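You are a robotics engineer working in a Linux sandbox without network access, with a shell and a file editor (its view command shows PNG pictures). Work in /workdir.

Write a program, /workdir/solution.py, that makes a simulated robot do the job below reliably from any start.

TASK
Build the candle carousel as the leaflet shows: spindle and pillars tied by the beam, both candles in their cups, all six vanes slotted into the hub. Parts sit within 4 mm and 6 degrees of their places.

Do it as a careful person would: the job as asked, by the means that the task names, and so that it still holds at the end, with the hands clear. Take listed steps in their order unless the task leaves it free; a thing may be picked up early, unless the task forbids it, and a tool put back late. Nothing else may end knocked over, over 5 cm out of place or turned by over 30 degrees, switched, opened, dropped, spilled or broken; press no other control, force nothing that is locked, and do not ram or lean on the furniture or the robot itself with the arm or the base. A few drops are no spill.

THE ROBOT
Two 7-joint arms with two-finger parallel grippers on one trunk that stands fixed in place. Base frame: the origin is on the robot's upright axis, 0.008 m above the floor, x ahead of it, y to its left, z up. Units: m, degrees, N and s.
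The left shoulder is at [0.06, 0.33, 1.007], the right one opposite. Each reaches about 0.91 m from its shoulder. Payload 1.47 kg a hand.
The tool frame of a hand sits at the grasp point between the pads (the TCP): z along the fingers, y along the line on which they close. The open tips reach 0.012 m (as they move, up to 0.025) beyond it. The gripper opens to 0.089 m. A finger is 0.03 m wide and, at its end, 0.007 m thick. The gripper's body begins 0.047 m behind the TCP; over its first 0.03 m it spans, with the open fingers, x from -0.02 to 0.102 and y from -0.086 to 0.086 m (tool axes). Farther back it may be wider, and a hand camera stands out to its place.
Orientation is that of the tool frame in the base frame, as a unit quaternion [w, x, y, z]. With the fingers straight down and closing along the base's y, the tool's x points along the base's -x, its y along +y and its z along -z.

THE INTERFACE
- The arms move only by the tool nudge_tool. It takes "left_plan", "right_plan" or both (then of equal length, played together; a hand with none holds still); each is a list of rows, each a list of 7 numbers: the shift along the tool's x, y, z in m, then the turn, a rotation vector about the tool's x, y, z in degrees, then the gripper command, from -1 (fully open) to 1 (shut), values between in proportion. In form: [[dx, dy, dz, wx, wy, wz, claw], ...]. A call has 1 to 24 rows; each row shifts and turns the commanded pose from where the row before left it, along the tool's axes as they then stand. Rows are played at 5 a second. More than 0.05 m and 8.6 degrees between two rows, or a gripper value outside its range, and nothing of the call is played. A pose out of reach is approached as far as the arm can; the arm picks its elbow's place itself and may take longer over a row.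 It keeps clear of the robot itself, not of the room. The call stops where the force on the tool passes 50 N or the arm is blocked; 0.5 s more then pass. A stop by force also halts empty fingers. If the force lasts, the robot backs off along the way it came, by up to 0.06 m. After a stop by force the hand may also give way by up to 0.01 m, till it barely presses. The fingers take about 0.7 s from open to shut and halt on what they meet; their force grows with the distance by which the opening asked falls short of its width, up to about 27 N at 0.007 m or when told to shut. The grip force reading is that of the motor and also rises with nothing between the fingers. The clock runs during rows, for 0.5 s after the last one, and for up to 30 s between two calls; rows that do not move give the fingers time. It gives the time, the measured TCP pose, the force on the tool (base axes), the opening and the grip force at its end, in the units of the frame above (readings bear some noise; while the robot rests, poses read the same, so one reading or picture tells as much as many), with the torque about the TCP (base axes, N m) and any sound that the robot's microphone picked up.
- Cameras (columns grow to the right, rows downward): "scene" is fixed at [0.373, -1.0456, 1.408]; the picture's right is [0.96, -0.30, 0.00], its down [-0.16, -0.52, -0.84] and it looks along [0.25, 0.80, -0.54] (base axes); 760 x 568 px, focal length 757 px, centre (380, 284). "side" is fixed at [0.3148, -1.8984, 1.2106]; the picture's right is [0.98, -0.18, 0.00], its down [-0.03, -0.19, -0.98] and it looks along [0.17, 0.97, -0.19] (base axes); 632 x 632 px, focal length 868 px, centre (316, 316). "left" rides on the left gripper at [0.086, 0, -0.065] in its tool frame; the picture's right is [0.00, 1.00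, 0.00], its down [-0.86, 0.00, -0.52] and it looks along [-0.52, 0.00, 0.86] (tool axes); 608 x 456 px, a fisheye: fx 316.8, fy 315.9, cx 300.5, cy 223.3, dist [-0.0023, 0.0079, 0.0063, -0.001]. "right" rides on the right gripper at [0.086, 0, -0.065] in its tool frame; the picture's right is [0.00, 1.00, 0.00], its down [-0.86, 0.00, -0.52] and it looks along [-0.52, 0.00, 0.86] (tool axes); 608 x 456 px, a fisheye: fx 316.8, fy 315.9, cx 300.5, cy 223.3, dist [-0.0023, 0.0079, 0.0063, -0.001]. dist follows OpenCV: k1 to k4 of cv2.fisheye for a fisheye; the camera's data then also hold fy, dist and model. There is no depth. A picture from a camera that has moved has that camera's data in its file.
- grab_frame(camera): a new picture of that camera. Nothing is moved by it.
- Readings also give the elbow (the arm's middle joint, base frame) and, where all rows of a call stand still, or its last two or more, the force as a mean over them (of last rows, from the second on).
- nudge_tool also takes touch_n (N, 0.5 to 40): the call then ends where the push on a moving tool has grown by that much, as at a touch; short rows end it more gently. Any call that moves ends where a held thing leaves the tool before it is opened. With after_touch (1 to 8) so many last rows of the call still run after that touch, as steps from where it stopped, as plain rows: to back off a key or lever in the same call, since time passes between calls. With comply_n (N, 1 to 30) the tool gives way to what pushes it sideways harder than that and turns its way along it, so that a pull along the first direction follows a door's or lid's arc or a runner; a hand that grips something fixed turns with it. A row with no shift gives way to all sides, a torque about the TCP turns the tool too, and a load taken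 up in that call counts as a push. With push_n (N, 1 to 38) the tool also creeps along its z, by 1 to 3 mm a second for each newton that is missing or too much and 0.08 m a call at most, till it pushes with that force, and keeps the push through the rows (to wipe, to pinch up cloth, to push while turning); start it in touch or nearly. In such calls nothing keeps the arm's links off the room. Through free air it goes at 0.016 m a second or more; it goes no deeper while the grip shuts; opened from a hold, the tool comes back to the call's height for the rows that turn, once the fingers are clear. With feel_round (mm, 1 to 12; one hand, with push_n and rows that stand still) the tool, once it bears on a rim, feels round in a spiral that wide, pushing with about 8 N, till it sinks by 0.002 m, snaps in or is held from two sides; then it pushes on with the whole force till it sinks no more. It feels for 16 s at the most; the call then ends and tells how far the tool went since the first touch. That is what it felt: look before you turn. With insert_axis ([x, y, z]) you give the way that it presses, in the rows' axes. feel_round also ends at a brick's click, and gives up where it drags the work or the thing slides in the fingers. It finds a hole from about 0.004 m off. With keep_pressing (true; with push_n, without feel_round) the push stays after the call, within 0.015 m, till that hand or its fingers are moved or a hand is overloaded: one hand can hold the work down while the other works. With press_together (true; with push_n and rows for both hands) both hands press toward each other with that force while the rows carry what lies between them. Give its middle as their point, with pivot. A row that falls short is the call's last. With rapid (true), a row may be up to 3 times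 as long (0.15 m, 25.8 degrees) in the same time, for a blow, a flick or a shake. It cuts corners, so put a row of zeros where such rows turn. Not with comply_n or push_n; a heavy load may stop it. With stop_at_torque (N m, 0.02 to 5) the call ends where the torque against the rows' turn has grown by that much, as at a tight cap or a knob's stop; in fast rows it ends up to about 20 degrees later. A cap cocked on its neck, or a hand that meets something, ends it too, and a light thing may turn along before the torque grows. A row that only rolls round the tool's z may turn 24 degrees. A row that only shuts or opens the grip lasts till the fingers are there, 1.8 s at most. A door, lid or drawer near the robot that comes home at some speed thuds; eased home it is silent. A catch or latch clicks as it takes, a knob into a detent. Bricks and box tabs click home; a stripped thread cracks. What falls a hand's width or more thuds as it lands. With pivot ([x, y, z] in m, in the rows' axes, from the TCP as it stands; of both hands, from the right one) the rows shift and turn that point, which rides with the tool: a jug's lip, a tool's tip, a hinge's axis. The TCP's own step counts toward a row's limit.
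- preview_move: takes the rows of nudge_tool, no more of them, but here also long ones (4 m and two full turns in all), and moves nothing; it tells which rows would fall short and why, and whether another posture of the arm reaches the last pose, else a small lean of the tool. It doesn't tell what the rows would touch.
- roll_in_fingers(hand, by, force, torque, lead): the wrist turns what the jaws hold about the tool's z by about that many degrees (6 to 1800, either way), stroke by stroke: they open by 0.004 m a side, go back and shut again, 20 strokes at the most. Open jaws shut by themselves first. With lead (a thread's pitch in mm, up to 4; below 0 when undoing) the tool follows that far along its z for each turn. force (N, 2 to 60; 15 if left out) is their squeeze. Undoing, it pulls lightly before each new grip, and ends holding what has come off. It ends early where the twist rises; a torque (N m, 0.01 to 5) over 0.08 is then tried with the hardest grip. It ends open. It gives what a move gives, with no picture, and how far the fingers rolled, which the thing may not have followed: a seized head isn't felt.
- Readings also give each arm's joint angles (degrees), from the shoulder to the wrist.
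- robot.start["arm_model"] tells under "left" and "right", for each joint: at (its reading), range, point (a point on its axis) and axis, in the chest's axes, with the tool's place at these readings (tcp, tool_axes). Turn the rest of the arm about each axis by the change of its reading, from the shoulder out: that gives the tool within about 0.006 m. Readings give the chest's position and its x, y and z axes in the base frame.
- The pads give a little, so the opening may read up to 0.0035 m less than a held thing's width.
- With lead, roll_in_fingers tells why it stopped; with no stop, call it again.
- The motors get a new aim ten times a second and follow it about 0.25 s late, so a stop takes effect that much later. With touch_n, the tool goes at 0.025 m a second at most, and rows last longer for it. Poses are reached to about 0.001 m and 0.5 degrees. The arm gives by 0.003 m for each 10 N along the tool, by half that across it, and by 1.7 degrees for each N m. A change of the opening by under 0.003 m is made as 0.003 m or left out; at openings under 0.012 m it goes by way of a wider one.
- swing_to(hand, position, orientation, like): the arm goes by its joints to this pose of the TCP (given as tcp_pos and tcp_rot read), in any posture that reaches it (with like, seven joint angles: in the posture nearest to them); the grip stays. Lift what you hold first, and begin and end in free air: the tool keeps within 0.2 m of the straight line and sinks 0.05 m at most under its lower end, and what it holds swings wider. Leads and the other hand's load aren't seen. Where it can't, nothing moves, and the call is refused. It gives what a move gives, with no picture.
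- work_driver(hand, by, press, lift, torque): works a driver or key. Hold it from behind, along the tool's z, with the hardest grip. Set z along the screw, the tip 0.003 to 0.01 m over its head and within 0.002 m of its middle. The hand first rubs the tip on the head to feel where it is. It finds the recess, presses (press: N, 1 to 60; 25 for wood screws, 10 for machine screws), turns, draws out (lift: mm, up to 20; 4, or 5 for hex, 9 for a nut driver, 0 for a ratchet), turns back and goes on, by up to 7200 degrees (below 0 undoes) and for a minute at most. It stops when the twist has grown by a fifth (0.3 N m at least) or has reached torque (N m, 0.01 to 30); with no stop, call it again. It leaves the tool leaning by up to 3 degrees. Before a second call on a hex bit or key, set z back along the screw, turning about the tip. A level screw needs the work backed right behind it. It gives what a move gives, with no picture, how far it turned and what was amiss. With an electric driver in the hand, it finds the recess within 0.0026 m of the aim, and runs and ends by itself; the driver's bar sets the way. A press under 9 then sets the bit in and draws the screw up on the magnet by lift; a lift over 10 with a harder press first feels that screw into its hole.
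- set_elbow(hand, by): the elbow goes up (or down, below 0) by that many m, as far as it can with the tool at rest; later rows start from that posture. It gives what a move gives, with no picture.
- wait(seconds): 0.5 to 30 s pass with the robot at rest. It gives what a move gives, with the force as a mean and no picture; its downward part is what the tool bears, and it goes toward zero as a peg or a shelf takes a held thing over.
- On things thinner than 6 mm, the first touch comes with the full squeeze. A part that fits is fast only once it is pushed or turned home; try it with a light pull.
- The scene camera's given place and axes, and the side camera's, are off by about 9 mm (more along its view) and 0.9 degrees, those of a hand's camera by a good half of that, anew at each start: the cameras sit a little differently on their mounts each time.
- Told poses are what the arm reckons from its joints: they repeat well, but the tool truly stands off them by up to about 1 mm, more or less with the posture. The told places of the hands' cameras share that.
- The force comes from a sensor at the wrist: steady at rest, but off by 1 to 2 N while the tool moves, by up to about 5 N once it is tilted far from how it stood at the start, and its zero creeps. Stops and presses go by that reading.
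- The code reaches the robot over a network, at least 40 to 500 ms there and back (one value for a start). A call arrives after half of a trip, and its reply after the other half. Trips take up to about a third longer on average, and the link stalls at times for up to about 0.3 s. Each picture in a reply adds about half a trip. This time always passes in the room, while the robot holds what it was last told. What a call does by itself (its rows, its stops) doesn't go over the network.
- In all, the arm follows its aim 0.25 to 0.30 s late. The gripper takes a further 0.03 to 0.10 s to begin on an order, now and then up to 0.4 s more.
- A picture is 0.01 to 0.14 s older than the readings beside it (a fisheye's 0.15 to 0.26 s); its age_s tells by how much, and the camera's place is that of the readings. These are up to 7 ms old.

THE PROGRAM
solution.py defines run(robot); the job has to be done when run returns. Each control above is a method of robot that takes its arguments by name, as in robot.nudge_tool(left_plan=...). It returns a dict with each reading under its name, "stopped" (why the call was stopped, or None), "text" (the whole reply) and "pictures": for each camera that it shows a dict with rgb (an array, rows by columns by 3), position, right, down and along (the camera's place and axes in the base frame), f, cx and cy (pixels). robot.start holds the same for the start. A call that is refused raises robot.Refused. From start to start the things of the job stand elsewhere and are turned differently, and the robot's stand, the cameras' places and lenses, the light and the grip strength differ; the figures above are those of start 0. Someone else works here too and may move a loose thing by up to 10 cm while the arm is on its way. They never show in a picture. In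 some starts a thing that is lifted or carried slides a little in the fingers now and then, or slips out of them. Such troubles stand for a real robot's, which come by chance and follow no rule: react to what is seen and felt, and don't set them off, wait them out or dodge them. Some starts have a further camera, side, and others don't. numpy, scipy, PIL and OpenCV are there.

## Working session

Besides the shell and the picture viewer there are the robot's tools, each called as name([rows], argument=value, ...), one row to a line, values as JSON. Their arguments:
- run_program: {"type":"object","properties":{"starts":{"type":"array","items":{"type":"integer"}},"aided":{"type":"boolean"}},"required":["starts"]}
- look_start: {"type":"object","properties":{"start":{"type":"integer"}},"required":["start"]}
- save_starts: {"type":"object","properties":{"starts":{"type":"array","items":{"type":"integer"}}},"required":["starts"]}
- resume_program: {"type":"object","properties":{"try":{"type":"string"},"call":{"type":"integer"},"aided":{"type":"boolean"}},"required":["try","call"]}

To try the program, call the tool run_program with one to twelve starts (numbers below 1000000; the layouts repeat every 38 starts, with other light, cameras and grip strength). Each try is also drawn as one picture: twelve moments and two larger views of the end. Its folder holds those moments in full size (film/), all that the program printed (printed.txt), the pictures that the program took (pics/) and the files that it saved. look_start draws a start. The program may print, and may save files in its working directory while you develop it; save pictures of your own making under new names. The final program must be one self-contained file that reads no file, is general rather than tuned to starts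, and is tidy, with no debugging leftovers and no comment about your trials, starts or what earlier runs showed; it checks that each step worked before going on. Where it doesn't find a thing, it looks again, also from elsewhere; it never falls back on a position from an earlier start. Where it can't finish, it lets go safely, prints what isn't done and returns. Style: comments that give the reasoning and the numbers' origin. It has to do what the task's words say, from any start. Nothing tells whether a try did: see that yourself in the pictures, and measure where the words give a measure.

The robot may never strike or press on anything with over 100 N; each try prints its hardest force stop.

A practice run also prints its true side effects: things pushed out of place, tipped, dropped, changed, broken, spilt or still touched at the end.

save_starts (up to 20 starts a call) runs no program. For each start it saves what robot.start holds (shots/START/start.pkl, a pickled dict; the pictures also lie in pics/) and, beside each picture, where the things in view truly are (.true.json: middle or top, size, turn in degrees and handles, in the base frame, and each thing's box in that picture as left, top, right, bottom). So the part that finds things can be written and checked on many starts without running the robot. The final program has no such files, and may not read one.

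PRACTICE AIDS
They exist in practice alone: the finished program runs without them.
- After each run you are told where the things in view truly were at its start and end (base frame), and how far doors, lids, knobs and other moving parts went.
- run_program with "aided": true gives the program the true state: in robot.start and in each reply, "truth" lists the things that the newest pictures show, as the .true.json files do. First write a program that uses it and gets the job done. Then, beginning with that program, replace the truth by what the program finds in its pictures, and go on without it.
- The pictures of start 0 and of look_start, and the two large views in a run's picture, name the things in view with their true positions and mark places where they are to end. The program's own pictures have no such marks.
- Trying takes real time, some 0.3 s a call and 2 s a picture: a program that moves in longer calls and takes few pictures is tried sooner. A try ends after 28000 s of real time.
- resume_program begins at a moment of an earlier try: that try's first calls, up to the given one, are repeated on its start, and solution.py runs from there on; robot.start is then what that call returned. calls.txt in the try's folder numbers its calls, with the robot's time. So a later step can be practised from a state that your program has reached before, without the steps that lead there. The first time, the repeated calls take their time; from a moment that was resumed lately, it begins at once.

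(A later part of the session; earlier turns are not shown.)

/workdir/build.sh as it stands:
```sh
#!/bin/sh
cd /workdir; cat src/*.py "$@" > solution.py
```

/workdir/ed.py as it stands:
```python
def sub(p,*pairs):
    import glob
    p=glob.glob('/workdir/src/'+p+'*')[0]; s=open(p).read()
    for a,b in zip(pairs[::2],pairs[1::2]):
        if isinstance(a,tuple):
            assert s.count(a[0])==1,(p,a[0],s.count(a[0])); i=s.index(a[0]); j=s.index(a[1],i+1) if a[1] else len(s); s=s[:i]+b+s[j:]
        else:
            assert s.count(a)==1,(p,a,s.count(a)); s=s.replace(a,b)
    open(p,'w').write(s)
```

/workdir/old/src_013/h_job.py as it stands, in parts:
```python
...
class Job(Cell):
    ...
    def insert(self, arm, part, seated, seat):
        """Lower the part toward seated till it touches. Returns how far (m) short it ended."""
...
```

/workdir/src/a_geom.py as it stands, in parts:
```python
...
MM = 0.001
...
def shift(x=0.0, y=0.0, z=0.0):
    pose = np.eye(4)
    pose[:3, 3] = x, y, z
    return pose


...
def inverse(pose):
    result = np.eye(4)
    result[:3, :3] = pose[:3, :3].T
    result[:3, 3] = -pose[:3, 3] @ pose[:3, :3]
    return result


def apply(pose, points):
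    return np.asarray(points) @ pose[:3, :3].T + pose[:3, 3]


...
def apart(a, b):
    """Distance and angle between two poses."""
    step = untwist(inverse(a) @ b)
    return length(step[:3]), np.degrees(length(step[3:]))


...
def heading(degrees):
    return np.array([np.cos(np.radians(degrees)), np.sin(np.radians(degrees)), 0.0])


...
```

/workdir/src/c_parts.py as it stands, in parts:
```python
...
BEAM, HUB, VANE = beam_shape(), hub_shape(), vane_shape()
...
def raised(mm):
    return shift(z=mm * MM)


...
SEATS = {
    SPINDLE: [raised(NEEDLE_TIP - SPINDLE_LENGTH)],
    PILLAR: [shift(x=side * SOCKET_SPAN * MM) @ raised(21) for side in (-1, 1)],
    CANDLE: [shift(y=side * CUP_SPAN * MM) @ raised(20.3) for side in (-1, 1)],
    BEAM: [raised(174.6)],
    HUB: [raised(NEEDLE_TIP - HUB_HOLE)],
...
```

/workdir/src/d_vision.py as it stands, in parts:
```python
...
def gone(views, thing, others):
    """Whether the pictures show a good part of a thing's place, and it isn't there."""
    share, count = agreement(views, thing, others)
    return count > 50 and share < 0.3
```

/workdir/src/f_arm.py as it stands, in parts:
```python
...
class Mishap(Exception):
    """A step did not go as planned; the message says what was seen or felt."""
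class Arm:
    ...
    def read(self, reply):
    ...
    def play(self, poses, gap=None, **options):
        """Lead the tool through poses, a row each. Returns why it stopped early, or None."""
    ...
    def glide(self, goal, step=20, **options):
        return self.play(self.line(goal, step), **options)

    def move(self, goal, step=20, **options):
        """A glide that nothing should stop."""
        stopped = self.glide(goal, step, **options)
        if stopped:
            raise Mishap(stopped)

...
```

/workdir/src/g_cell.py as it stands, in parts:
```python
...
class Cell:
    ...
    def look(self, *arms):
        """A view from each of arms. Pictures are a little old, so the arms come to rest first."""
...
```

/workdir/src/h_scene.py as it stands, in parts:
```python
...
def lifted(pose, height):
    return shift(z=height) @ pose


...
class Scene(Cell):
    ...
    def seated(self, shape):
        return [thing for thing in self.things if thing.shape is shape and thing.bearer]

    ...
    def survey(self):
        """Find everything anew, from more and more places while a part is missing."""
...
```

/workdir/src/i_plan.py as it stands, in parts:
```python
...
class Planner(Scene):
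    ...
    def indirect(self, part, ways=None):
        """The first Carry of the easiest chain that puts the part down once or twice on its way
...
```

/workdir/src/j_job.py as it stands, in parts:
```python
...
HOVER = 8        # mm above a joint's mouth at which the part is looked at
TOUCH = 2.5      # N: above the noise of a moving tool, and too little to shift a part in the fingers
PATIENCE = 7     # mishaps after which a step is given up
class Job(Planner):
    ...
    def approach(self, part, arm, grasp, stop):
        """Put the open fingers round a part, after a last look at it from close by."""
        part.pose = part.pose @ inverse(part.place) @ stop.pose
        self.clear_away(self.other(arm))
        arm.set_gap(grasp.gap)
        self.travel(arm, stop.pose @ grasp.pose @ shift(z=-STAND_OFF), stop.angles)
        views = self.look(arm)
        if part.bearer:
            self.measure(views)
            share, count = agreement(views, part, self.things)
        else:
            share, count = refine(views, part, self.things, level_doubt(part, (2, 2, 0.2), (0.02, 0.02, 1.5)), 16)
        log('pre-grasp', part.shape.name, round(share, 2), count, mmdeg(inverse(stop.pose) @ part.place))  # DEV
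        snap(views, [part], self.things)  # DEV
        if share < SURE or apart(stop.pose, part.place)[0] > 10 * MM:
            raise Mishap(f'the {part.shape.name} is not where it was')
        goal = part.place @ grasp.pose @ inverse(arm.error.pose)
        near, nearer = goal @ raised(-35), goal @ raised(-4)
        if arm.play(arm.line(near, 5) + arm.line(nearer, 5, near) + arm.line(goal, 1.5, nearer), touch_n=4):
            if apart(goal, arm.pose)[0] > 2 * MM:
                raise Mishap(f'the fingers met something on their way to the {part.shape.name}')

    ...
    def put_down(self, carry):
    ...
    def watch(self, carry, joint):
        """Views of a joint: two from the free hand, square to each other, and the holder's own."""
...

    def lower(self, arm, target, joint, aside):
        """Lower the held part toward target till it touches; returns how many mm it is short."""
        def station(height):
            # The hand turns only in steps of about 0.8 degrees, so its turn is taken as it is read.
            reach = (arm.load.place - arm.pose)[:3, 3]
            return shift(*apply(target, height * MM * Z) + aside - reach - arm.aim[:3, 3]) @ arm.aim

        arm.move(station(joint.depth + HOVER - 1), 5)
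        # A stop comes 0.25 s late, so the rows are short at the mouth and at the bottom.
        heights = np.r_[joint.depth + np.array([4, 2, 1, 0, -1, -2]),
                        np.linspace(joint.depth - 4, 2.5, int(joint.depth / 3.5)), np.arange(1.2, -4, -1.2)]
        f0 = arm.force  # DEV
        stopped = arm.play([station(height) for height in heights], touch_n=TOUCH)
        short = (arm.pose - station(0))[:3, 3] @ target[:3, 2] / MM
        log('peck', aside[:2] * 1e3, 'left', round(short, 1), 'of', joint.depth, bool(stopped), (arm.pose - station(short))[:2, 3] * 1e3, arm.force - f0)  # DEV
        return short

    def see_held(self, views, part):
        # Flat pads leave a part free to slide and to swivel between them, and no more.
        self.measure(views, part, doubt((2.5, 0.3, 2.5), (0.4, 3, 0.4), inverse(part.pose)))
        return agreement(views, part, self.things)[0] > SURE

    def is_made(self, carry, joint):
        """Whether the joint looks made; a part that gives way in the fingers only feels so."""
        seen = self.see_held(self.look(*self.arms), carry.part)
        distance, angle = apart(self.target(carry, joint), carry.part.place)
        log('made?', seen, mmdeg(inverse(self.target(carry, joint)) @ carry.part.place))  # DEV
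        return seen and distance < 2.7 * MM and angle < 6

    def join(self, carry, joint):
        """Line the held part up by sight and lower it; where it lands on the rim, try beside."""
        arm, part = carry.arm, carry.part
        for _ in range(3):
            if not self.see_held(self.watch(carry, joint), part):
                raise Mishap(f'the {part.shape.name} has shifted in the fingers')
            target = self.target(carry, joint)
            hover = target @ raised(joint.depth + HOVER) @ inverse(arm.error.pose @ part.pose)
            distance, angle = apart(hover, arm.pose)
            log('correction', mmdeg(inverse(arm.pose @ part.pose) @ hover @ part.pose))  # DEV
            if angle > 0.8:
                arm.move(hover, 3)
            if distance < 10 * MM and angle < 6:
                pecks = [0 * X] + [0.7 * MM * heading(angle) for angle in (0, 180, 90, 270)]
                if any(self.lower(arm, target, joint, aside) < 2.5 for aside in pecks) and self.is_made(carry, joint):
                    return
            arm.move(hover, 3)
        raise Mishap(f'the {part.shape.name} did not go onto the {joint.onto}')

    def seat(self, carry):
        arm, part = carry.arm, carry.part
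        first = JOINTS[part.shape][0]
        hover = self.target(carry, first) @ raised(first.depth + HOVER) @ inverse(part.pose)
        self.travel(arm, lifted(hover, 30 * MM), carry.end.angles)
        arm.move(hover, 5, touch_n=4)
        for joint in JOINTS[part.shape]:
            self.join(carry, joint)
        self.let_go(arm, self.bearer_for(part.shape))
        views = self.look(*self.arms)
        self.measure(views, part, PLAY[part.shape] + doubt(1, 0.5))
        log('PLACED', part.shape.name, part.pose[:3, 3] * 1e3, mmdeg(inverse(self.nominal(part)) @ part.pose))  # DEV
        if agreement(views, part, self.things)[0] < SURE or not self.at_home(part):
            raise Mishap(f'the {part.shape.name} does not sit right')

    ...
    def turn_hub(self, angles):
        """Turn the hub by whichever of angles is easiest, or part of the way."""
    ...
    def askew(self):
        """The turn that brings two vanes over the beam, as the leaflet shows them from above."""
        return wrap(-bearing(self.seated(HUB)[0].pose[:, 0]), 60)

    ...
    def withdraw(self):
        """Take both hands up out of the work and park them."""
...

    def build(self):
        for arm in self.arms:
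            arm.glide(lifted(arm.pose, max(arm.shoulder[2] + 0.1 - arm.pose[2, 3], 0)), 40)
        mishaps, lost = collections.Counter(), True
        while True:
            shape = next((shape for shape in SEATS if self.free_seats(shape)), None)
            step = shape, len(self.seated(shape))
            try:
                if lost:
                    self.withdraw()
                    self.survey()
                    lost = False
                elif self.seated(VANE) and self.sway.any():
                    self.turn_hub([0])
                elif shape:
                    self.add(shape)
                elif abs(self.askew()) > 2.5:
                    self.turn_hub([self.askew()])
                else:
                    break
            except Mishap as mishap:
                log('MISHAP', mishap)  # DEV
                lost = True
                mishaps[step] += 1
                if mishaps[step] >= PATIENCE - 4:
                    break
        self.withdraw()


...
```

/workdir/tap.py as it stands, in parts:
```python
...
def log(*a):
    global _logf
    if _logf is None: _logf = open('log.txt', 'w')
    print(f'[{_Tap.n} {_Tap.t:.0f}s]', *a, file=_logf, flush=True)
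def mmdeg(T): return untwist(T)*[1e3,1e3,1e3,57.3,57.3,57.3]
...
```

```bash
cd /workdir && cp -r src old/src_020 && python3 - <<'E'
from ed import sub
sub('j_',
"            if apart(goal, arm.pose)[0] > 2 * MM:\n",
"            # Round a lying part, the lower finger may reach the table a little early.\n            if apart(goal, arm.pose)[0] > 3.5 * MM:\n",
("    def lower(self", "    def see_held"),
'''    def lower(self, arm, target, joint):
        """Lower the held part toward target till it touches; returns how many mm it is short."""
        def station(height):
            # The hand turns only in steps of about 0.8 degrees, so its turn is taken as it is read.
            reach = (arm.load.place - arm.pose)[:3, 3]
            return shift(*apply(target, height * MM * Z) - reach - arm.aim[:3, 3]) @ arm.aim

        arm.move(station(joint.depth + HOVER - 1), 5)
        arm.play([station(joint.depth + h) for h in (4, 2)]); off = (arm.pose - station(joint.depth + 2))[:3, 3] @ target[:3, :3] * 1e3  # DEV
        # A stop comes 0.25 s late, so the rows are short at the mouth and at the bottom.
        heights = np.r_[joint.depth + np.array([4, 2, 1, 0, -1, -2]),
                        np.linspace(joint.depth - 4, 2.5, int(joint.depth / 3.5)), np.arange(1.2, -4, -1.2)]
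        f0 = arm.force; heights = heights[2:]  # DEV
        stopped = arm.play([station(height) for height in heights], touch_n=TOUCH)
        short = (arm.pose - station(0))[:3, 3] @ target[:3, 2] / MM
        log('peck', arm.load.shape.name, self.aside, off[:2], 'left', round(short, 1), 'of', joint.depth, bool(stopped), ((arm.pose - station(short))[:3, 3] @ target[:3, :2]) * 1e3, arm.force - f0)  # DEV
        return short

''',
("    def is_made", "    def seat("),
'''    def is_made(self, carry, joint):
        """Whether the joint looks made; a part that gives way in the fingers only feels so."""
        views = self.look(*self.arms)
        self.see_held(views, carry.part)
        distance, angle = apart(self.target(carry, joint), carry.part.place)
        log('made?', mmdeg(inverse(self.target(carry, joint)) @ carry.part.place))  # DEV
        return distance < 2.7 * MM and angle < 7 and not gone(views, carry.part, self.things)

    def join(self, carry, joint):
        """Line the held part up by sight and lower it, till it goes in.

        The arm lands about 0.3 mm off its aim, which is all the play that a vane has, and each
        touch on the rim shifts the loose hub a little. So each try has a look of its own, and
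        later tries spread out in a sunflower pattern in case the views mislead.
        """
        arm, part = carry.arm, carry.part
        near = False
        for tries in range(20):
            seen = near and tries % 4 and self.see_held(self.look(*self.arms), part)
            if not seen and not self.see_held(self.watch(carry, joint), part):
                raise Mishap(f'the {part.shape.name} has shifted in the fingers')
            target = self.target(carry, joint) @ shift(*0.25 * MM * np.sqrt(max(tries - 1, 0)) * heading(137.5 * tries))
            self.aside = mmdeg(inverse(self.target(carry, joint)) @ target)[:2]  # DEV
            hover = target @ raised(joint.depth + HOVER) @ inverse(arm.error.pose @ part.pose)
            distance, angle = apart(hover, arm.pose)
            log('correction', mmdeg(inverse(arm.pose @ part.pose) @ hover @ part.pose))  # DEV
            if angle > 0.8:
                arm.move(hover, 3)
            near = distance < 10 * MM and angle < 6
            if near and self.lower(arm, target, joint) < 2.5 and self.is_made(carry, joint):
                return
            arm.move(hover, 3)
        raise Mishap(f'the {part.shape.name} did not go onto the {joint.onto}')

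''',
("    def build(self", None),
'''    def undone(self):
        """What is still to do, in order: for each step its name, and what does it or part of it."""
        steps = [(f'{shape.name} {number + 1} of {len(seats)}', functools.partial(self.add, shape))
                 for shape, seats in SEATS.items() for number in range(len(self.seated(shape)), len(seats))]
        if self.seated(VANE) and self.sway.any():
            steps.insert(0, ('setting the frame upright', lambda: self.turn_hub([0])))
        if self.seated(VANE) and abs(self.askew()) > 2.5:
            steps.append(('turning two vanes over the beam', lambda: self.turn_hub([self.askew()])))
        return steps

    def build(self):
        """Work through the steps. After a mishap, and before ending, all is looked over anew."""
        for arm in self.arms:
            arm.glide(lifted(arm.pose, max(arm.shoulder[2] + 0.1 - arm.pose[2, 3], 0)), 40)
        tries, lost = collections.Counter(), True
        while True:
            name, step = ('looking', self.look_over) if lost or not self.undone() else self.undone()[0]
            tries[name] += 1
            if tries[name] > PATIENCE:
                return
            try:
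                step()
            except Mishap as mishap:
                log('MISHAP', name, mishap)  # DEV
                lost = True
                continue
            if name == 'looking' and not self.undone():
                return
            tries['looking'], lost = 0, False

    def look_over(self):
        self.withdraw()
        self.survey()

    def leave(self):
        """Put down what is still held, and take the hands away."""
        with contextlib.suppress(Mishap):
            self.withdraw()
        for arm in self.arms:
            carry = arm.load and self.indirect(arm.load)
            if carry:
                with contextlib.suppress(Mishap):
                    self.put_down(carry)
        with contextlib.suppress(Mishap):
            self.withdraw()


def run(robot):
    job = Job(robot)
    job.build()
    job.leave()
    undone = [name for name, _ in job.undone()]
    print('Not done: ' + ', '.join(undone) + '.' if undone else 'The carousel is built.')
''')
E
sed -i 's/^PATIENCE = 7 .*/PATIENCE = 5     # tries after which a step is given up/' src/j_job.py; ./build.sh tap.py && python3 -c "import solution"
```

```text
(no output)
```

run_program(starts=[0,1,2,3,4,5,6,7], aided=true)

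```text
start 0: the program ran to its end; ended at 2716 s after 1629 calls; force stops 0; side effects: none; picture: runs/021_start0/film.png
truly, at the start (base frame, m): carousel base middle [0.583, -0.128, 0.751], turned 5.0 degrees; carousel spindle middle [0.857, 0.291, 0.832], turned 112.0 degrees; carousel pillar middle [0.688, 0.247, 0.825], turned -2.0 degrees; carousel candle middle [0.685, 0.157, 0.773], turned -2.0 degrees; carousel pillar middle [0.686, 0.202, 0.825], turned -2.0 degrees; carousel candle middle [0.684, 0.112, 0.773], turned -2.0 degrees; carousel beam middle [0.551, 0.228, 0.738], turned 13.0 degrees; carousel hub middle [0.487, -0.302, 0.743], turned 137.0 degrees; carousel vane middle [0.653, -0.303, 0.75], turned 175.0 degrees; carousel vane middle [0.649, -0.349, 0.75], turned 175.0 degrees; carousel vane middle [0.645, -0.395, 0.75], turned 175.0 degrees; carousel vane middle [0.641, -0.441, 0.75], turned 175.0 degrees; carousel vane middle [0.637, -0.486, 0.75], turned 175.0 degrees; carousel vane middle [0.548, -0.473, 0.738], turned 98.0 degrees; carousel parts block middle [0.687, 0.232, 0.743], turned -92.0 degrees
truly, at the end (base frame, m): carousel base middle [0.583, -0.127, 0.751], turned 4.0 degrees; carousel spindle middle [0.584, -0.128, 0.852], turned 80.0 degrees; carousel pillar middle [0.651, -0.122, 0.836], turned 19.0 degrees; carousel candle middle [0.577, -0.056, 0.788], turned -27.0 degrees; carousel pillar middle [0.515, -0.133, 0.836], turned -27.0 degrees; carousel candle middle [0.588, -0.198, 0.788], turned -13.0 degrees; carousel beam middle [0.584, -0.128, 0.912], turned 4.0 degrees; carousel hub middle [0.585, -0.129, 0.947], turned 124.0 degrees; carousel vane middle [0.613, -0.072, 0.95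], turned 64.0 degrees; carousel vane middle [0.648, -0.124, 0.949], turned 4.0 degrees; carousel vane middle [0.55, -0.076, 0.951], turned 124.0 degrees; carousel vane middle [0.558, -0.185, 0.95], turned -116.0 degrees; carousel vane middle [0.62, -0.181, 0.949], turned -56.0 degrees; carousel vane middle [0.522, -0.133, 0.95], turned -176.0 degrees
The carousel is built.

start 1: the program ran to its end; ended at 2359 s after 1513 calls; force stops 0; side effects: none; picture: runs/021_start1/film.png
truly, at the start (base frame, m): carousel base middle [0.661, -0.007, 0.751], turned -97.0 degrees; carousel spindle middle [0.564, 0.476, 0.832], turned 120.0 degrees; carousel pillar middle [0.762, 0.313, 0.825], turned -26.0 degrees; carousel candle middle [0.722, 0.232, 0.773], turned -26.0 degrees; carousel pillar middle [0.742, 0.273, 0.825], turned -26.0 degrees; carousel candle middle [0.702, 0.192, 0.773], turned -26.0 degrees; carousel beam middle [0.555, 0.215, 0.739], turned -111.0 degrees; carousel hub middle [0.485, -0.136, 0.743], turned -126.0 degrees; carousel vane middle [0.608, -0.181, 0.75], turned 173.0 degrees; carousel vane middle [0.603, -0.227, 0.75], turned 173.0 degrees; carousel vane middle [0.597, -0.272, 0.75], turned 173.0 degrees; carousel vane middle [0.592, -0.318, 0.75], turned 173.0 degrees; carousel vane middle [0.586, -0.364, 0.75], turned 173.0 degrees; carousel vane middle [0.431, -0.448, 0.739], turned 32.0 degrees; vane rail middle [0.651, -0.302, 0.745], turned 173.0 degrees
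truly, at the end (base frame, m): carousel base middle [0.661, -0.007, 0.751], turned -97.0 degrees; carousel spindle middle [0.661, -0.007, 0.852], turned 69.0 degrees; carousel pillar middle [0.654, -0.074, 0.836], turned -2.0 degrees; carousel candle middle [0.591, 0.002, 0.788], turned -34.0 degrees; carousel pillar middle [0.669, 0.061, 0.836], turned -124.0 degrees; carousel candle middle [0.732, -0.015, 0.788], turned 43.0 degrees; carousel beam middle [0.501, 0.12, 0.739], turned -120.0 degrees; carousel hub middle [0.485, -0.136, 0.743], turned -126.0 degrees; carousel vane middle [0.608, -0.181, 0.75], turned 173.0 degrees; carousel vane middle [0.603, -0.227, 0.75], turned 173.0 degrees; carousel vane middle [0.597, -0.272, 0.75], turned 173.0 degrees; carousel vane middle [0.592, -0.318, 0.75], turned 173.0 degrees; carousel vane middle [0.586, -0.364, 0.75], turned 173.0 degrees; carousel vane middle [0.431, -0.448, 0.739], turned 32.0 degrees
Not done: beam 1 of 1, hub 1 of 1, vane 1 of 6, vane 2 of 6, vane 3 of 6, vane 4 of 6, vane 5 of 6, vane 6 of 6.

start 2: the program ran to its end; ended at 1491 s after 897 calls; force stops 0; side effects: none; picture: runs/021_start2/film.png
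truly, at the start (base frame, m): carousel base middle [0.631, 0.048, 0.768], turned -2.0 degrees; carousel spindle middle [0.587, 0.525, 0.849], turned -73.0 degrees; carousel pillar middle [0.702, 0.339, 0.842], turned 9.0 degrees; carousel candle middle [0.716, 0.25, 0.79], turned 9.0 degrees; carousel pillar middle [0.709, 0.294, 0.842], turned 9.0 degrees; carousel candle middle [0.723, 0.205, 0.79], turned 9.0 degrees; carousel beam middle [0.563, 0.27, 0.756], turned -21.0 degrees; carousel hub middle [0.509, -0.127, 0.76], turned 28.0 degrees; carousel vane middle [0.679, -0.131, 0.767], turned 179.0 degrees; carousel vane middle [0.678, -0.177, 0.767], turned 179.0 degrees; carousel vane middle [0.678, -0.223, 0.767], turned 179.0 degrees; carousel vane middle [0.817, -0.287, 0.756], turned -82.0 degrees; carousel vane middle [0.677, -0.315, 0.767], turned 179.0 degrees; carousel vane middle [0.555, -0.418, 0.756], turned -49.0 degrees
truly, at the end (base frame, m): carousel base middle [0.631, 0.048, 0.768], turned -2.0 degrees; carousel spindle middle [0.631, 0.048, 0.869], turned -128.0 degrees; carousel pillar middle [0.699, 0.046, 0.853], turned 8.0 degrees; carousel candle middle [0.633, 0.119, 0.805], turned -53.0 degrees; carousel pillar middle [0.563, 0.05, 0.853], turned -22.0 degrees; carousel candle middle [0.629, -0.023, 0.805], turned 127.0 degrees; carousel beam middle [0.631, 0.049, 0.93], turned -2.0 degrees; carousel hub middle [0.631, 0.048, 0.964], turned -3.0 degrees; carousel vane middle [0.569, 0.051, 0.967], turned 177.0 degrees; carousel vane middle [0.694, 0.045, 0.967], turned -3.0 degrees; carousel vane middle [0.597, -0.005, 0.967], turned -123.0 degrees; carousel vane middle [0.66, -0.008, 0.967], turned -63.0 degrees; carousel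 vane middle [0.603, 0.104, 0.967], turned 117.0 degrees; carousel vane middle [0.665, 0.101, 0.967], turned 57.0 degrees
The carousel is built.

start 3: the program ran to its end; ended at 1488 s after 913 calls; force stops 0; side effects: none; picture: runs/021_start3/film.png
truly, at the start (base frame, m): carousel base middle [0.565, 0.042, 0.751], turned -83.0 degrees; carousel spindle middle [0.704, 0.468, 0.832], turned 15.0 degrees; carousel pillar middle [0.555, 0.336, 0.825], turned -5.0 degrees; carousel candle middle [0.546, 0.246, 0.773], turned -5.0 degrees; carousel pillar middle [0.55, 0.291, 0.825], turned -5.0 degrees; carousel candle middle [0.542, 0.201, 0.773], turned -5.0 degrees; carousel beam middle [0.41, 0.287, 0.739], turned 77.0 degrees; carousel hub middle [0.409, -0.138, 0.743], turned 57.0 degrees; carousel vane middle [0.526, -0.16, 0.75], turned 168.0 degrees; carousel vane middle [0.65, -0.234, 0.739], turned -101.0 degrees; carousel vane middle [0.507, -0.25, 0.75], turned 168.0 degrees; carousel vane middle [0.498, -0.295, 0.75], turned 168.0 degrees; carousel vane middle [0.489, -0.34, 0.75], turned 168.0 degrees; carousel vane middle [0.479, -0.385, 0.75], turned 168.0 degrees; vane rail middle [0.558, -0.284, 0.745], turned 168.0 degrees; carousel parts block middle [0.553, 0.321, 0.744], turned -95.0 degrees
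truly, at the end (base frame, m): carousel base middle [0.565, 0.042, 0.751], turned -83.0 degrees; carousel spindle middle [0.565, 0.042, 0.852], turned -25.0 degrees; carousel pillar middle [0.557, 0.11, 0.836], turned -103.0 degrees; carousel candle middle [0.495, 0.033, 0.788], turned -12.0 degrees; carousel pillar middle [0.574, -0.025, 0.836], turned -28.0 degrees; carousel candle middle [0.636, 0.051, 0.788], turned -117.0 degrees; carousel beam middle [0.565, 0.043, 0.913], turned 97.0 degrees; carousel hub middle [0.564, 0.041, 0.947], turned 158.0 degrees; carousel vane middle [0.623, 0.018, 0.95], turned -22.0 degrees; carousel vane middle [0.515, 0.003, 0.95], turned -142.0 degrees; carousel vane middle [0.614, 0.08, 0.951], turned 38.0 degrees; carousel vane middle [0.573, -0.021, 0.95], turned -82.0 degrees; carousel vane middle [0.506, 0.065, 0.95], turned 158.0 degrees; carousel vane middle [0.556, 0.104, 0.95], turned 98.0 degrees; carousel parts block middle [0.553, 0.321, 0.744], turned -96.0 degrees; vane rail middle [0.56, -0.282, 0.745], turned 168.0 degrees
The carousel is built.

start 4: the program ran to its end; ended at 2256 s after 1256 calls; force stops 0; side effects: none; picture: runs/021_start4/film.png
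truly, at the start (base frame, m): carousel base middle [0.442, -0.099, 0.749], turned -111.0 degrees; carousel spindle middle [0.709, 0.332, 0.83], turned 34.0 degrees; carousel pillar middle [0.68, 0.096, 0.823], turned 2.0 degrees; carousel candle middle [0.683, 0.007, 0.771], turned 2.0 degrees; carousel pillar middle [0.681, 0.052, 0.823], turned 2.0 degrees; carousel candle middle [0.684, -0.038, 0.771], turned 2.0 degrees; carousel beam middle [0.459, 0.104, 0.736], turned 21.0 degrees; carousel hub middle [0.346, -0.303, 0.741], turned 101.0 degrees; carousel vane middle [0.507, -0.304, 0.748], turned 176.0 degrees; carousel vane middle [0.505, -0.35, 0.748], turned 177.0 degrees; carousel vane middle [0.502, -0.396, 0.748], turned 176.0 degrees; carousel vane middle [0.499, -0.442, 0.748], turned 176.0 degrees; carousel vane middle [0.328, -0.474, 0.737], turned 156.0 degrees; carousel vane middle [0.425, -0.589, 0.737], turned -114.0 degrees; vane rail middle [0.557, -0.422, 0.743], turned 176.0 degrees
truly, at the end (base frame, m): carousel base middle [0.442, -0.1, 0.749], turned -111.0 degrees; carousel spindle middle [0.442, -0.1, 0.85], turned -15.0 degrees; carousel pillar middle [0.467, -0.036, 0.834], turned -20.0 degrees; carousel candle middle [0.376, -0.074, 0.786], turned -34.0 degrees; carousel pillar middle [0.418, -0.163, 0.834], turned 71.0 degrees; carousel candle middle [0.509, -0.125, 0.786], turned 116.0 degrees; carousel beam middle [0.442, -0.099, 0.91], turned 69.0 degrees; carousel hub middle [0.442, -0.101, 0.945], turned -111.0 degrees; carousel vane middle [0.482, -0.149, 0.948], turned -51.0 degrees; carousel vane middle [0.42, -0.159, 0.948], turned -111.0 degrees; carousel vane middle [0.465, -0.042, 0.949], turned 69.0 degrees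; carousel vane middle [0.38, -0.11, 0.948], turned -171.0 degrees; carousel vane middle [0.505, -0.091, 0.948], turned 9.0 degrees; carousel vane middle [0.403, -0.052, 0.948], turned 129.0 degrees; vane rail middle [0.559, -0.421, 0.743], turned 175.0 degrees
The carousel is built.

start 5: the program ran to its end; ended at 407 s after 183 calls; force stops 0; side effects: cc spindle on the floor; picture: runs/021_start5/film.png
truly, at the start (base frame, m): carousel base middle [0.779, 0.126, 0.761], turned 178.0 degrees; carousel spindle middle [0.673, 0.667, 0.842], turned -54.0 degrees; carousel pillar middle [0.689, 0.42, 0.835], turned 0.0 degrees; carousel candle middle [0.689, 0.33, 0.783], turned 0.0 degrees; carousel pillar middle [0.689, 0.375, 0.835], turned 0.0 degrees; carousel candle middle [0.689, 0.285, 0.783], turned 0.0 degrees; carousel beam middle [0.528, 0.484, 0.748], turned -157.0 degrees; carousel hub middle [0.478, -0.036, 0.753], turned 76.0 degrees; carousel vane middle [0.609, 0.16, 0.748], turned -71.0 degrees; carousel vane middle [0.69, -0.13, 0.76], turned -174.0 degrees; carousel vane middle [0.695, -0.176, 0.76], turned -174.0 degrees; carousel vane middle [0.7, -0.221, 0.76], turned -174.0 degrees; carousel vane middle [0.705, -0.267, 0.76], turned -174.0 degrees; carousel vane middle [0.56, -0.225, 0.748], turned 108.0 degrees
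truly, at the end (base frame, m): carousel base middle [0.779, 0.126, 0.761], turned 178.0 degrees; carousel spindle middle [-0.812, 0.329, 0.09], turned -76.0 degrees; carousel pillar middle [0.689, 0.42, 0.835], turned 0.0 degrees; carousel candle middle [0.689, 0.33, 0.783], turned 0.0 degrees; carousel pillar middle [0.689, 0.375, 0.835], turned 0.0 degrees; carousel candle middle [0.689, 0.285, 0.783], turned 0.0 degrees; carousel beam middle [0.528, 0.484, 0.748], turned -157.0 degrees; carousel hub middle [0.478, -0.036, 0.753], turned 76.0 degrees; carousel vane middle [0.609, 0.16, 0.748], turned -71.0 degrees; carousel vane middle [0.69, -0.13, 0.76], turned -174.0 degrees; carousel vane middle [0.695, -0.176, 0.76], turned -174.0 degrees; carousel vane middle [0.7, -0.221, 0.76], turned -174.0 degrees; carousel vane middle [0.705, -0.267, 0.76], turned -174.0 degrees; carousel vane middle [0.56, -0.225, 0.748], turned 108.0 degrees
Not done: spindle 1 of 1, pillar 1 of 2, pillar 2 of 2, candle 1 of 2, candle 2 of 2, beam 1 of 1, hub 1 of 1, vane 1 of 6, vane 2 of 6, vane 3 of 6, vane 4 of 6, vane 5 of 6, vane 6 of 6.

start 6: the program ran to its end; ended at 1970 s after 1363 calls; force stops 0; side effects: none; picture: runs/021_start6/film.png
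truly, at the start (base frame, m): carousel base middle [0.412, 0.004, 0.766], turned 157.0 degrees; carousel spindle middle [0.767, 0.309, 0.847], turned 38.0 degrees; carousel pillar middle [0.714, 0.186, 0.84], turned -10.0 degrees; carousel candle middle [0.699, 0.098, 0.788], turned -10.0 degrees; carousel pillar middle [0.707, 0.142, 0.84], turned -10.0 degrees; carousel candle middle [0.691, 0.053, 0.788], turned -10.0 degrees; carousel beam middle [0.531, 0.26, 0.754], turned 44.0 degrees; carousel hub middle [0.36, -0.305, 0.758], turned -31.0 degrees; carousel vane middle [0.613, -0.227, 0.766], turned 156.0 degrees; carousel vane middle [0.594, -0.269, 0.766], turned 156.0 degrees; carousel vane middle [0.576, -0.311, 0.766], turned 156.0 degrees; carousel vane middle [0.557, -0.353, 0.766], turned 156.0 degrees; carousel vane middle [0.539, -0.395, 0.766], turned 156.0 degrees; carousel vane middle [0.411, -0.545, 0.754], turned 64.0 degrees; vane rail middle [0.619, -0.355, 0.76], turned 156.0 degrees
truly, at the end (base frame, m): carousel base middle [0.412, 0.004, 0.766], turned 157.0 degrees; carousel spindle middle [0.412, 0.004, 0.867], turned 1.0 degrees; carousel pillar middle [0.35, 0.03, 0.851], turned -107.0 degrees; carousel candle middle [0.44, 0.07, 0.803], turned 101.0 degrees; carousel pillar middle [0.475, -0.022, 0.851], turned 57.0 degrees; carousel candle middle [0.385, -0.062, 0.803], turned 161.0 degrees; carousel beam middle [0.48, 0.199, 0.754], turned 30.0 degrees; carousel hub middle [0.36, -0.305, 0.758], turned -31.0 degrees; carousel vane middle [0.613, -0.227, 0.766], turned 156.0 degrees; carousel vane middle [0.594, -0.269, 0.766], turned 156.0 degrees; carousel vane middle [0.576, -0.311, 0.766], turned 156.0 degrees; carousel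 vane middle [0.557, -0.353, 0.766], turned 156.0 degrees; carousel vane middle [0.539, -0.395, 0.766], turned 156.0 degrees; carousel vane middle [0.411, -0.545, 0.754], turned 64.0 degrees; vane rail middle [0.619, -0.355, 0.76], turned 156.0 degrees
Not done: beam 1 of 1, hub 1 of 1, vane 1 of 6, vane 2 of 6, vane 3 of 6, vane 4 of 6, vane 5 of 6, vane 6 of 6.

start 7: the program ran to its end; ended at 1399 s after 716 calls; force stops 0; side effects: none; picture: runs/021_start7/film.png
truly, at the start (base frame, m): carousel base middle [0.561, 0.059, 0.757], turned -95.0 degrees; carousel spindle middle [0.609, 0.498, 0.838], turned -116.0 degrees; carousel pillar middle [0.685, 0.388, 0.831], turned 14.0 degrees; carousel candle middle [0.707, 0.3, 0.779], turned 14.0 degrees; carousel pillar middle [0.696, 0.344, 0.831], turned 14.0 degrees; carousel candle middle [0.718, 0.257, 0.779], turned 14.0 degrees; carousel beam middle [0.522, 0.312, 0.745], turned 131.0 degrees; carousel hub middle [0.348, -0.077, 0.749], turned 60.0 degrees; carousel vane middle [0.494, -0.08, 0.745], turned -4.0 degrees; carousel vane middle [0.55, -0.168, 0.757], turned 171.0 degrees; carousel vane middle [0.542, -0.213, 0.757], turned 171.0 degrees; carousel vane middle [0.535, -0.259, 0.757], turned 171.0 degrees; carousel vane middle [0.528, -0.304, 0.757], turned 171.0 degrees; carousel vane middle [0.439, -0.439, 0.745], turned -128.0 degrees; vane rail middle [0.595, -0.245, 0.751], turned 171.0 degrees; candle carousel leaflet middle [0.787, -0.299, 0.871], turned -97.0 degrees
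truly, at the end (base frame, m): carousel base middle [0.561, 0.059, 0.757], turned -95.0 degrees; carousel spindle middle [0.561, 0.059, 0.858], turned -171.0 degrees; carousel pillar middle [0.567, 0.126, 0.842], turned 84.0 degrees; carousel candle middle [0.632, 0.052, 0.794], turned 144.0 degrees; carousel pillar middle [0.554, -0.009, 0.842], turned 84.0 degrees; carousel candle middle [0.49, 0.065, 0.794], turned -6.0 degrees; carousel beam middle [0.561, 0.059, 0.919], turned -95.0 degrees; carousel hub middle [0.561, 0.06, 0.953], turned -156.0 degrees; carousel vane middle [0.567, 0.122, 0.956], turned 84.0 degrees; carousel vane middle [0.612, 0.023, 0.957], turned -36.0 degrees; carousel vane middle [0.619, 0.085, 0.956], turned 24.0 degrees; carousel vane middle [0.51, 0.097, 0.957], turned 144.0 degrees; carousel vane middle [0.555, -0.003, 0.957], turned -96.0 degrees; carousel vane middle [0.504, 0.034, 0.957], turned -156.0 degrees
The carousel is built.
```

```bash
cd /workdir; for r in runs/021_*; do echo == $r; grep -E 'MISHAP|STOP|END' $r/log.txt | cut -c1-130; done
```

```text
== runs/021_start0
[154 283s] MISHAP candle 1 of 2 the right hand found no free way
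[479 785s] MISHAP beam 1 of 1 the beam did not go onto the needle
[712 1126s] MISHAP beam 1 of 1 the beam did not go onto the needle
[963 1503s] MISHAP beam 1 of 1 the beam did not go onto the needle
[1344 2123s] MISHAP vane 3 of 6 no hand can turn the hub
[1370 2174s] MISHAP vane 3 of 6 no hand can turn the hub
[1392 2222s] MISHAP vane 3 of 6 no hand can turn the hub
[1629 2716s] END real 3811 cpu 460
== runs/021_start1
[533 880s] MISHAP beam 1 of 1 the beam did not go onto the needle
[767 1230s] MISHAP beam 1 of 1 the beam did not go onto the needle
[1002 1584s] MISHAP beam 1 of 1 the beam did not go onto the needle
[1238 1930s] MISHAP beam 1 of 1 the beam did not go onto the needle
[1478 2283s] MISHAP beam 1 of 1 the beam did not go onto the needle
[1513 2358s] END real 3401 cpu 342
== runs/021_start2
[423 625s] MISHAP beam 1 of 1 the beam did not go onto the needle
[739 1206s] MISHAP vane 5 of 6 the left hand found no free way
[740 1212s] MISHAP looking the left hand found no free way
[897 1491s] END real 2214 cpu 339
== runs/021_start3
[913 1488s] END real 2192 cpu 320
== runs/021_start4
[478 818s] MISHAP beam 1 of 1 the beam did not go onto the needle
[719 1205s] MISHAP beam 1 of 1 the beam did not go onto the needle
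[1125 2001s] MISHAP vane 5 of 6 the left hand found no free way
[1256 2256s] END real 3139 cpu 397
== runs/021_start5
[34 83s] MISHAP spindle 1 of 1 the spindle slipped out of the left hand
[63 128s] MISHAP spindle 1 of 1 no hand can bring the spindle to its place
[86 201s] MISHAP spindle 1 of 1 the spindle is not where it was
[122 280s] MISHAP spindle 1 of 1 the fingers shut to 0.0 mm on the spindle
[161 365s] MISHAP spindle 1 of 1 the spindle is not where it was
[183 406s] END real 620 cpu 116
== runs/021_start6
[243 400s] MISHAP beam 1 of 1 the fingers shut to 0.0 mm on the beam
[520 787s] MISHAP beam 1 of 1 the beam did not go onto the needle
[786 1157s] MISHAP beam 1 of 1 the beam did not go onto the needle
[1054 1529s] MISHAP beam 1 of 1 the beam did not go onto the needle
[1326 1900s] MISHAP beam 1 of 1 the beam did not go onto the needle
[1363 1970s] END real 2948 cpu 299
== runs/021_start7
[575 1117s] MISHAP vane 6 of 6 the left hand found no free way
[630 1239s] MISHAP vane 6 of 6 the left hand found no free way
[716 1399s] END real 1991 cpu 355
```

```bash
cd /workdir && cat > pk.py <<'E'
import sys,glob,re,numpy as np
import matplotlib; matplotlib.use('Agg')
E
cat > pk.py <<'E'
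import sys,glob,re,numpy as np,collections
np.set_printoptions(precision=2,suppress=True,linewidth=200)
P=[]
for run in sorted(sum((glob.glob(f'runs/{a}_*') for a in sys.argv[1:]),[])):
    out=[];n=0
    for l in open(run+'/log.txt'):
        m=re.search(r'peck (\w+) \[(.*?)\] \[(.*?)\] left (\S+)',l)
        if m:
            n+=1; ok=float(m[4])<2.5
            if m[1]=='vane': P.append([*(np.array(m[2].split(),float)+np.array(m[3].split(),float)),ok,n])
            if ok: out.append(m[1][0]+str(n)); n=0
        if 'MISHAP' in l: out.append('!'+(str(n) if n else '')); n=0
        if 'TURN' in l: out.append('T')
        if 'put down [' in l: out.append('D')
    print(run[5:],*out)
P=np.array(P); print(len(P),P[:,2].mean(),'ok mean',P[P[:,2]>0,:2].mean(0),P[P[:,2]>0,:2].std(0),'all',P[:,:2].mean(0),P[:,:2].std(0))
e=np.array([-9,-.6,-.2,.2,.6,9])
for a,b in zip(e,e[1:]):
    print('x',a,b,*['%2d/%-3d'%(P[m,2].sum(),m.sum()) for c,d in zip(e,e[1:]) for m in [(P[:,0]>=a)&(P[:,0]<b)&(P[:,1]>=c)&(P[:,1]<d)]])
E
python3 pk.py 021
```

```text
021_start0 s1 p2 p2 ! c2 c1 b1 b1 b1 b1 b1 b4 b4 b4 !3 b1 b2 b1 b1 b4 b3 b1 b4 !3 b1 b1 b1 b1 b1 b4 b1 b1 b1 b1 b4 b1 b2 ! b1 b1 b2 b1 b4 b1 b1 b1 b1 b4 b1 h1 v1 v1 ! ! ! T v1 v1 v1 T v2 T
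021_start1 s1 p5 p1 p2 c5 c2 b1 b4 b3 b1 b4 b2 b1 b1 !3 b1 b4 b4 b4 b4 !3 b1 b4 b1 b3 b4 b2 b2 b3 ! b1 b4 b4 b4 b2 b1 b1 !3 b1 b4 b2 b2 b4 b4 b3 ! D
021_start2 s1 p1 p1 c1 c1 b1 b4 b3 b1 b4 b1 b3 b2 !1 b1 b1 h1 v1 v1 T v1 v1 D ! ! v1 D T v1 T
021_start3 s2 p1 p2 c1 c8 b1 b1 b1 b2 b4 b1 b1 b2 b4 b1 h1 v1 v1 T v1 v1 v6 T v1 T
021_start4 s1 p6 p1 p1 c1 c1 b1 b3 b1 b4 b4 b2 b2 !3 b1 b2 b1 b1 b3 b1 b2 b2 b4 b2 b1 ! b1 b1 b1 b1 b1 b1 b1 h1 v1 v6 T v1 v1 D ! v1 v1 T
021_start5 ! ! ! ! !
021_start6 s1 p2 p1 c2 c2 c1 ! b1 b2 b1 b1 b3 b1 b4 b3 b1 !3 b1 b4 b3 b1 b2 b2 b3 b1 b1 b1 b1 ! b1 b2 b2 b4 b1 b1 b2 b3 b1 b1 !2 b1 b4 b1 b2 b1 b2 b2 b3 b1 !3 D
021_start7 s1 p5 p1 c2 c1 b1 b1 h1 v1 v1 T v1 v1 T v1 ! D ! v1 T
41 0.7317073170731707 ok mean [ 0.01 -0.1 ] [0.34 0.28] all [-0.03 -0.09] [0.33 0.31]
x -9.0 -0.6  0/0    0/0    1/1    0/1    0/0  
x -0.6 -0.2  0/0    2/3    5/6    2/2    0/0  
x -0.2 0.2  0/0    6/7    2/7    2/2    0/1  
x 0.2 0.6  1/1    2/3    6/6    0/0    0/0  
x 0.6 9.0  0/0    0/0    0/0    0/0    1/1  
```

```bash
cd /workdir && cat > lg.sh <<'E'
#!/bin/sh
# lg.sh RUN a b [pattern]
awk -F'[][ ]' -v a=$2 -v b=$3 '$2>=a && $2<=b' /workdir/runs/$1/log.txt | grep -E "${4:-.}" | grep -v -E "${5:-cand |seat\?|seat!|errors|shares}" | sed -E 's/ +/ /g; s/\[ /[/g' | cut -c1-${W:-190}
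E
chmod +x lg.sh; grep -n 'PLAN beam' runs/021_start3/log.txt; ./lg.sh 021_start3 0 400 'peck|made|beam|candle' | tail -62
```

```text
197:[287 459s] PLAN beam left 0.36 0 [  7.   5.  -0. 153.  -0.  22. -96.] True [ 30.  23.   0.  92.  -0.  65. -53.]
[104 188s] made? [-0.01 -0.7 0.12 -0.3 0.2 0.25]
[138 254s] peck pillar [0. 0.] [0.07 -0.31] left 11.2 of 13 True [0.34 0.15] [0. -0.2 0. ]
[145 263s] peck pillar [0. 0.] [0.19 0.01] left 0.7 of 13 True [0.16 0.11] [0.2 -0.1 0.8]
[148 264s] made? [1.95 -0.15 0.29 -0. -0.63 -0.08]
[153 269s] PLAN candle left 0.22 0 [15. 20. 0. 122. 0. 39. 90.] True [26. 42. 0. 82. 0. 56. -12.]
[162 287s] pre-grasp candle 0.92 33 [-0.88 0.27 0.01 0. 0. -0. ]
[182 326s] measured candle ['0.84 28', '0.89 35', '0.86 34'] [0.17 0.18 1.12 0.12 -0.07 0. ] [0.14 0.08 0.16] 
[185 332s] peck candle [0. 0.] [0.18 -0.11] left 0.9 of 13.5 True [0.44 0.21] [0.3 0.1 0.9]
[188 333s] measured candle ['0.59 19', '0.80 17'] [0.39 -0.11 0.61 -0.2 0.69 -0. ] [0.64 0.13 0.33] 
[188 333s] made? [0.67 0.07 1.89 -0.08 0.42 -0.04]
[193 338s] measured candle ['0.90 38', '0.84 40'] [-0.14 0.46 0.44 0.13 -0.31 0. ] [0.48 0.15 0.3 ] 
[193 338s] PLACED candle [0.42 -71.23 20.74] [-0.14 0.46 0.44 0.13 -0.31 0. ]
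[193 338s] PLAN candle right 0.07 60 [51. 57. 4. 96. 16. -34. -12.] True [42. 37. 0. 141. 5. -59. -0.]
[200 352s] pre-grasp candle 0.85 37 [-0.37 -0.06 0. 0. -0. 0. ]
[218 384s] measured candle ['0.89 44', '0.80 32', '0.77 10'] [-0.87 0.63 1.32 0.33 -0.3 -0. ] [0.12 0.13 0.14] 
[222 390s] peck candle [0. 0.] [0.38 0.2 ] left 12.9 of 13.5 True [0.38 0.03] [-0.2 -0.3 0. ]
[226 392s] measured candle ['0.88 31', '0.77 10'] [-0.22 -0.33 0. -0.19 0.22 -0. ] [0.13 0.25 0.25] 
[229 397s] peck candle [0. 0.] [0.1 0.19] left 12.8 of 13.5 True [-0.31 0.05] [0. 0. 0.]
[233 399s] measured candle ['0.88 31', '0.62 10'] [0.1 0.3 0.08 0.3 -0.1 -0. ] [0.16 0.33 0.26] 
[236 404s] peck candle [0.02 -0.25] [0.5 0.42] left 13.1 of 13.5 True [0.36 0.23] [0. -0.1 0.1]
[240 406s] measured candle ['0.85 31', '0.62 10'] [0.05 -0.03 -0.2 -0.07 0.1 0. ] [0.14 0.28 0.23] 
[243 411s] peck candle [0.22 0.28] [0.26 -0.45] left 13.4 of 13.5 True [0.54 -0.41] [-0.7 -0.5 0.2]
[255 426s] measured candle ['0.77 32', '0.91 44', '0.77 10'] [0.13 0.16 0.29 -0.05 -0.24 0. ] [0.12 0.13 0.15] 
[258 430s] peck candle [-0.43 -0.08] [0.53 -0.27] left 13.5 of 13.5 True [0.61 -0.33] [-0.1 0.1 0. ]
[262 433s] measured candle ['0.94 44', '0.77 10'] [0.41 -0.05 0.05 0.03 -0.48 -0. ] [0.19 0.14 0.18] 
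[265 437s] peck candle [0.42 -0.27] [0.46 0.25] left 13.8 of 13.5 True [-0.01 0.45] [-0.2 -0.2 0.1]
[269 440s] measured candle ['0.93 43', '0.69 10'] [-0.49 -0.18 -0.14 -0.24 0.47 -0. ] [0.2 0.15 0.19] 
[272 444s] peck candle [-0.14 0.54] [0.39 -0.56] left 13.0 of 13.5 True [0.23 -0.43] [0.2 -0.1 0. ]
[276 447s] measured candle ['0.89 44', '0.77 10'] [-0.13 -0.01 0.28 0. 0.04 0. ] [0.2 0.14 0.2 ] 
[279 453s] peck candle [-0.28 -0.54] [0.2 0.14] left 1.5 of 13.5 True [0.33 0.3 ] [0.1 0.1 0.3]
[282 454s] measured candle ['0.90 28', '0.67 6'] [-0.05 0.02 0.1 0.04 0.12 0. ] [1.03 0.41 0.23] 
[282 454s] made? [-0.02 -0.23 1.26 -0.01 -0.02 0.09]
[287 459s] measured candle ['0.91 40', '0.86 41'] [0.3 -0.2 0.91 0.33 -0.4 -0. ] [0.41 0.14 0.19] 
[287 459s] PLACED candle [-0.02 70.64 21.21] [0.3 -0.2 0.91 0.33 -0.4 0. ]
[287 459s] PLAN beam left 0.36 0 [7. 5. -0. 153. -0. 22. -96.] True [30. 23. 0. 92. -0. 65. -53.]
[295 471s] pre-grasp beam 0.96 68 [1.15 0.46 0.32 -0. 0.01 -0.02]
[314 508s] measured beam ['0.82 30', '0.81 29', '0.95 61'] [0.37 0.06 -0.1 0.16 0.18 -0.06] [0.06 0.08 0.11] 
[317 514s] peck beam [0. 0.] [-0.36 0.52] left -3.2 of 12 False [-0.42 0.29] [-0.2 -0.1 0.1]
[320 515s] measured beam ['0.93 54', '0.60 57'] [-0.03 -0.04 -0.25 -0.1 0.14 -0.01] [0.06 0.09 0.13] 
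[320 515s] made? [-0.68 0.27 -3.01 0.19 0.62 -0.17]
[324 519s] measured beam ['0.94 62', '0.78 29'] [0.04 -0.01 0.31 -0.2 -0.22 0.02] [0.07 0.09 0.12] 
[327 526s] peck beam [0. 0.] [-0.33 -0.01] left -3.5 of 12 False [-0.15 0.03] [0.3 0.1 0.4]
[330 527s] measured beam ['0.88 54', '0.55 57'] [-0.07 -0.07 -0.6 -0.12 0.41 -0.04] [0.07 0.09 0.13] 
[330 527s] made? [-0.21 -0.24 -3.34 -0.41 0.6 0.09]
[334 531s] measured beam ['0.92 62', '0.81 29'] [0.07 0.02 0.64 -0.15 -0.43 0.05] [0.07 0.09 0.11] 
[337 537s] peck beam [0.02 -0.25] [-0.06 0.03] left -3.0 of 12 False [0.21 0.06] [0.2 -0.4 0.1]
[340 538s] measured beam ['0.94 60', '0.58 57'] [-0.03 0.03 -0.28 0.18 0.18 -0.01] [0.06 0.09 0.12] 
[340 538s] made? [0.73 0.74 -3.2 -0.38 0.35 -0.1 ]
[344 543s] measured beam ['0.94 62', '0.81 29'] [-0. 0.03 0.14 0.03 -0.13 0.03] [0.07 0.09 0.11] 
[347 548s] peck beam [0.22 0.28] [-0.19 0.34] left 11.9 of 12 True [-0.17 0.51] [-0.2 -0.2 0.7]
[358 561s] measured beam ['0.78 29', '0.91 65', '0.95 62'] [0.01 -0.05 0.1 -0.18 -0.03 0.02] [0.06 0.08 0.1 ] 
[361 568s] peck beam [-0.43 -0.08] [-0.18 -0.18] left -3.5 of 12 False [0.05 0.06] [-0.1 0. 0.1]
[364 569s] measured beam ['0.95 54', '0.72 55'] [0.01 0.1 -0.09 0.37 0.04 -0.01] [0.06 0.09 0.13] 
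[364 569s] made? [-0.66 -0.15 -3.58 0.32 0.11 0.07]
[368 574s] measured beam ['0.91 62', '0.91 64'] [0.01 -0.01 0.07 -0.12 -0.04 0.01] [0.06 0.08 0.12] 
[371 578s] peck beam [0.42 -0.27] [-0.37 -0.1 ] left 12.3 of 12 True [-0.13 0.17] [0. -0.2 0.9]
[375 581s] measured beam ['0.91 62', '0.91 64'] [-0.04 -0.02 -0.06 -0.07 0.01 0.01] [0.06 0.08 0.12] 
[378 586s] peck beam [-0.14 0.54] [-0.21 -0.12] left 12.6 of 12 True [0.24 0.3 ] [0. 0. 0.6]
[382 588s] measured beam ['0.95 62', '0.91 64'] [0.07 0.02 -0.04 0.14 0.02 -0.01] [0.06 0.08 0.12] 
[385 592s] peck beam [-0.28 -0.54] [0.18 -0.07] left 12.5 of 12 True [0.42 0.28] [0. -0.4 0.6]
[396 607s] measured beam ['0.91 64', '0.75 29', '0.92 61'] [-0.03 0.03 -0.12 0.07 0.15 0.01] [0.06 0.08 0.11] 
[399 613s] peck beam [0.62 0.23] [-0.64 -0.35] left -3.6 of 12 False [-0.29 0.01] [-0.1 -0.1 -0.1]
```

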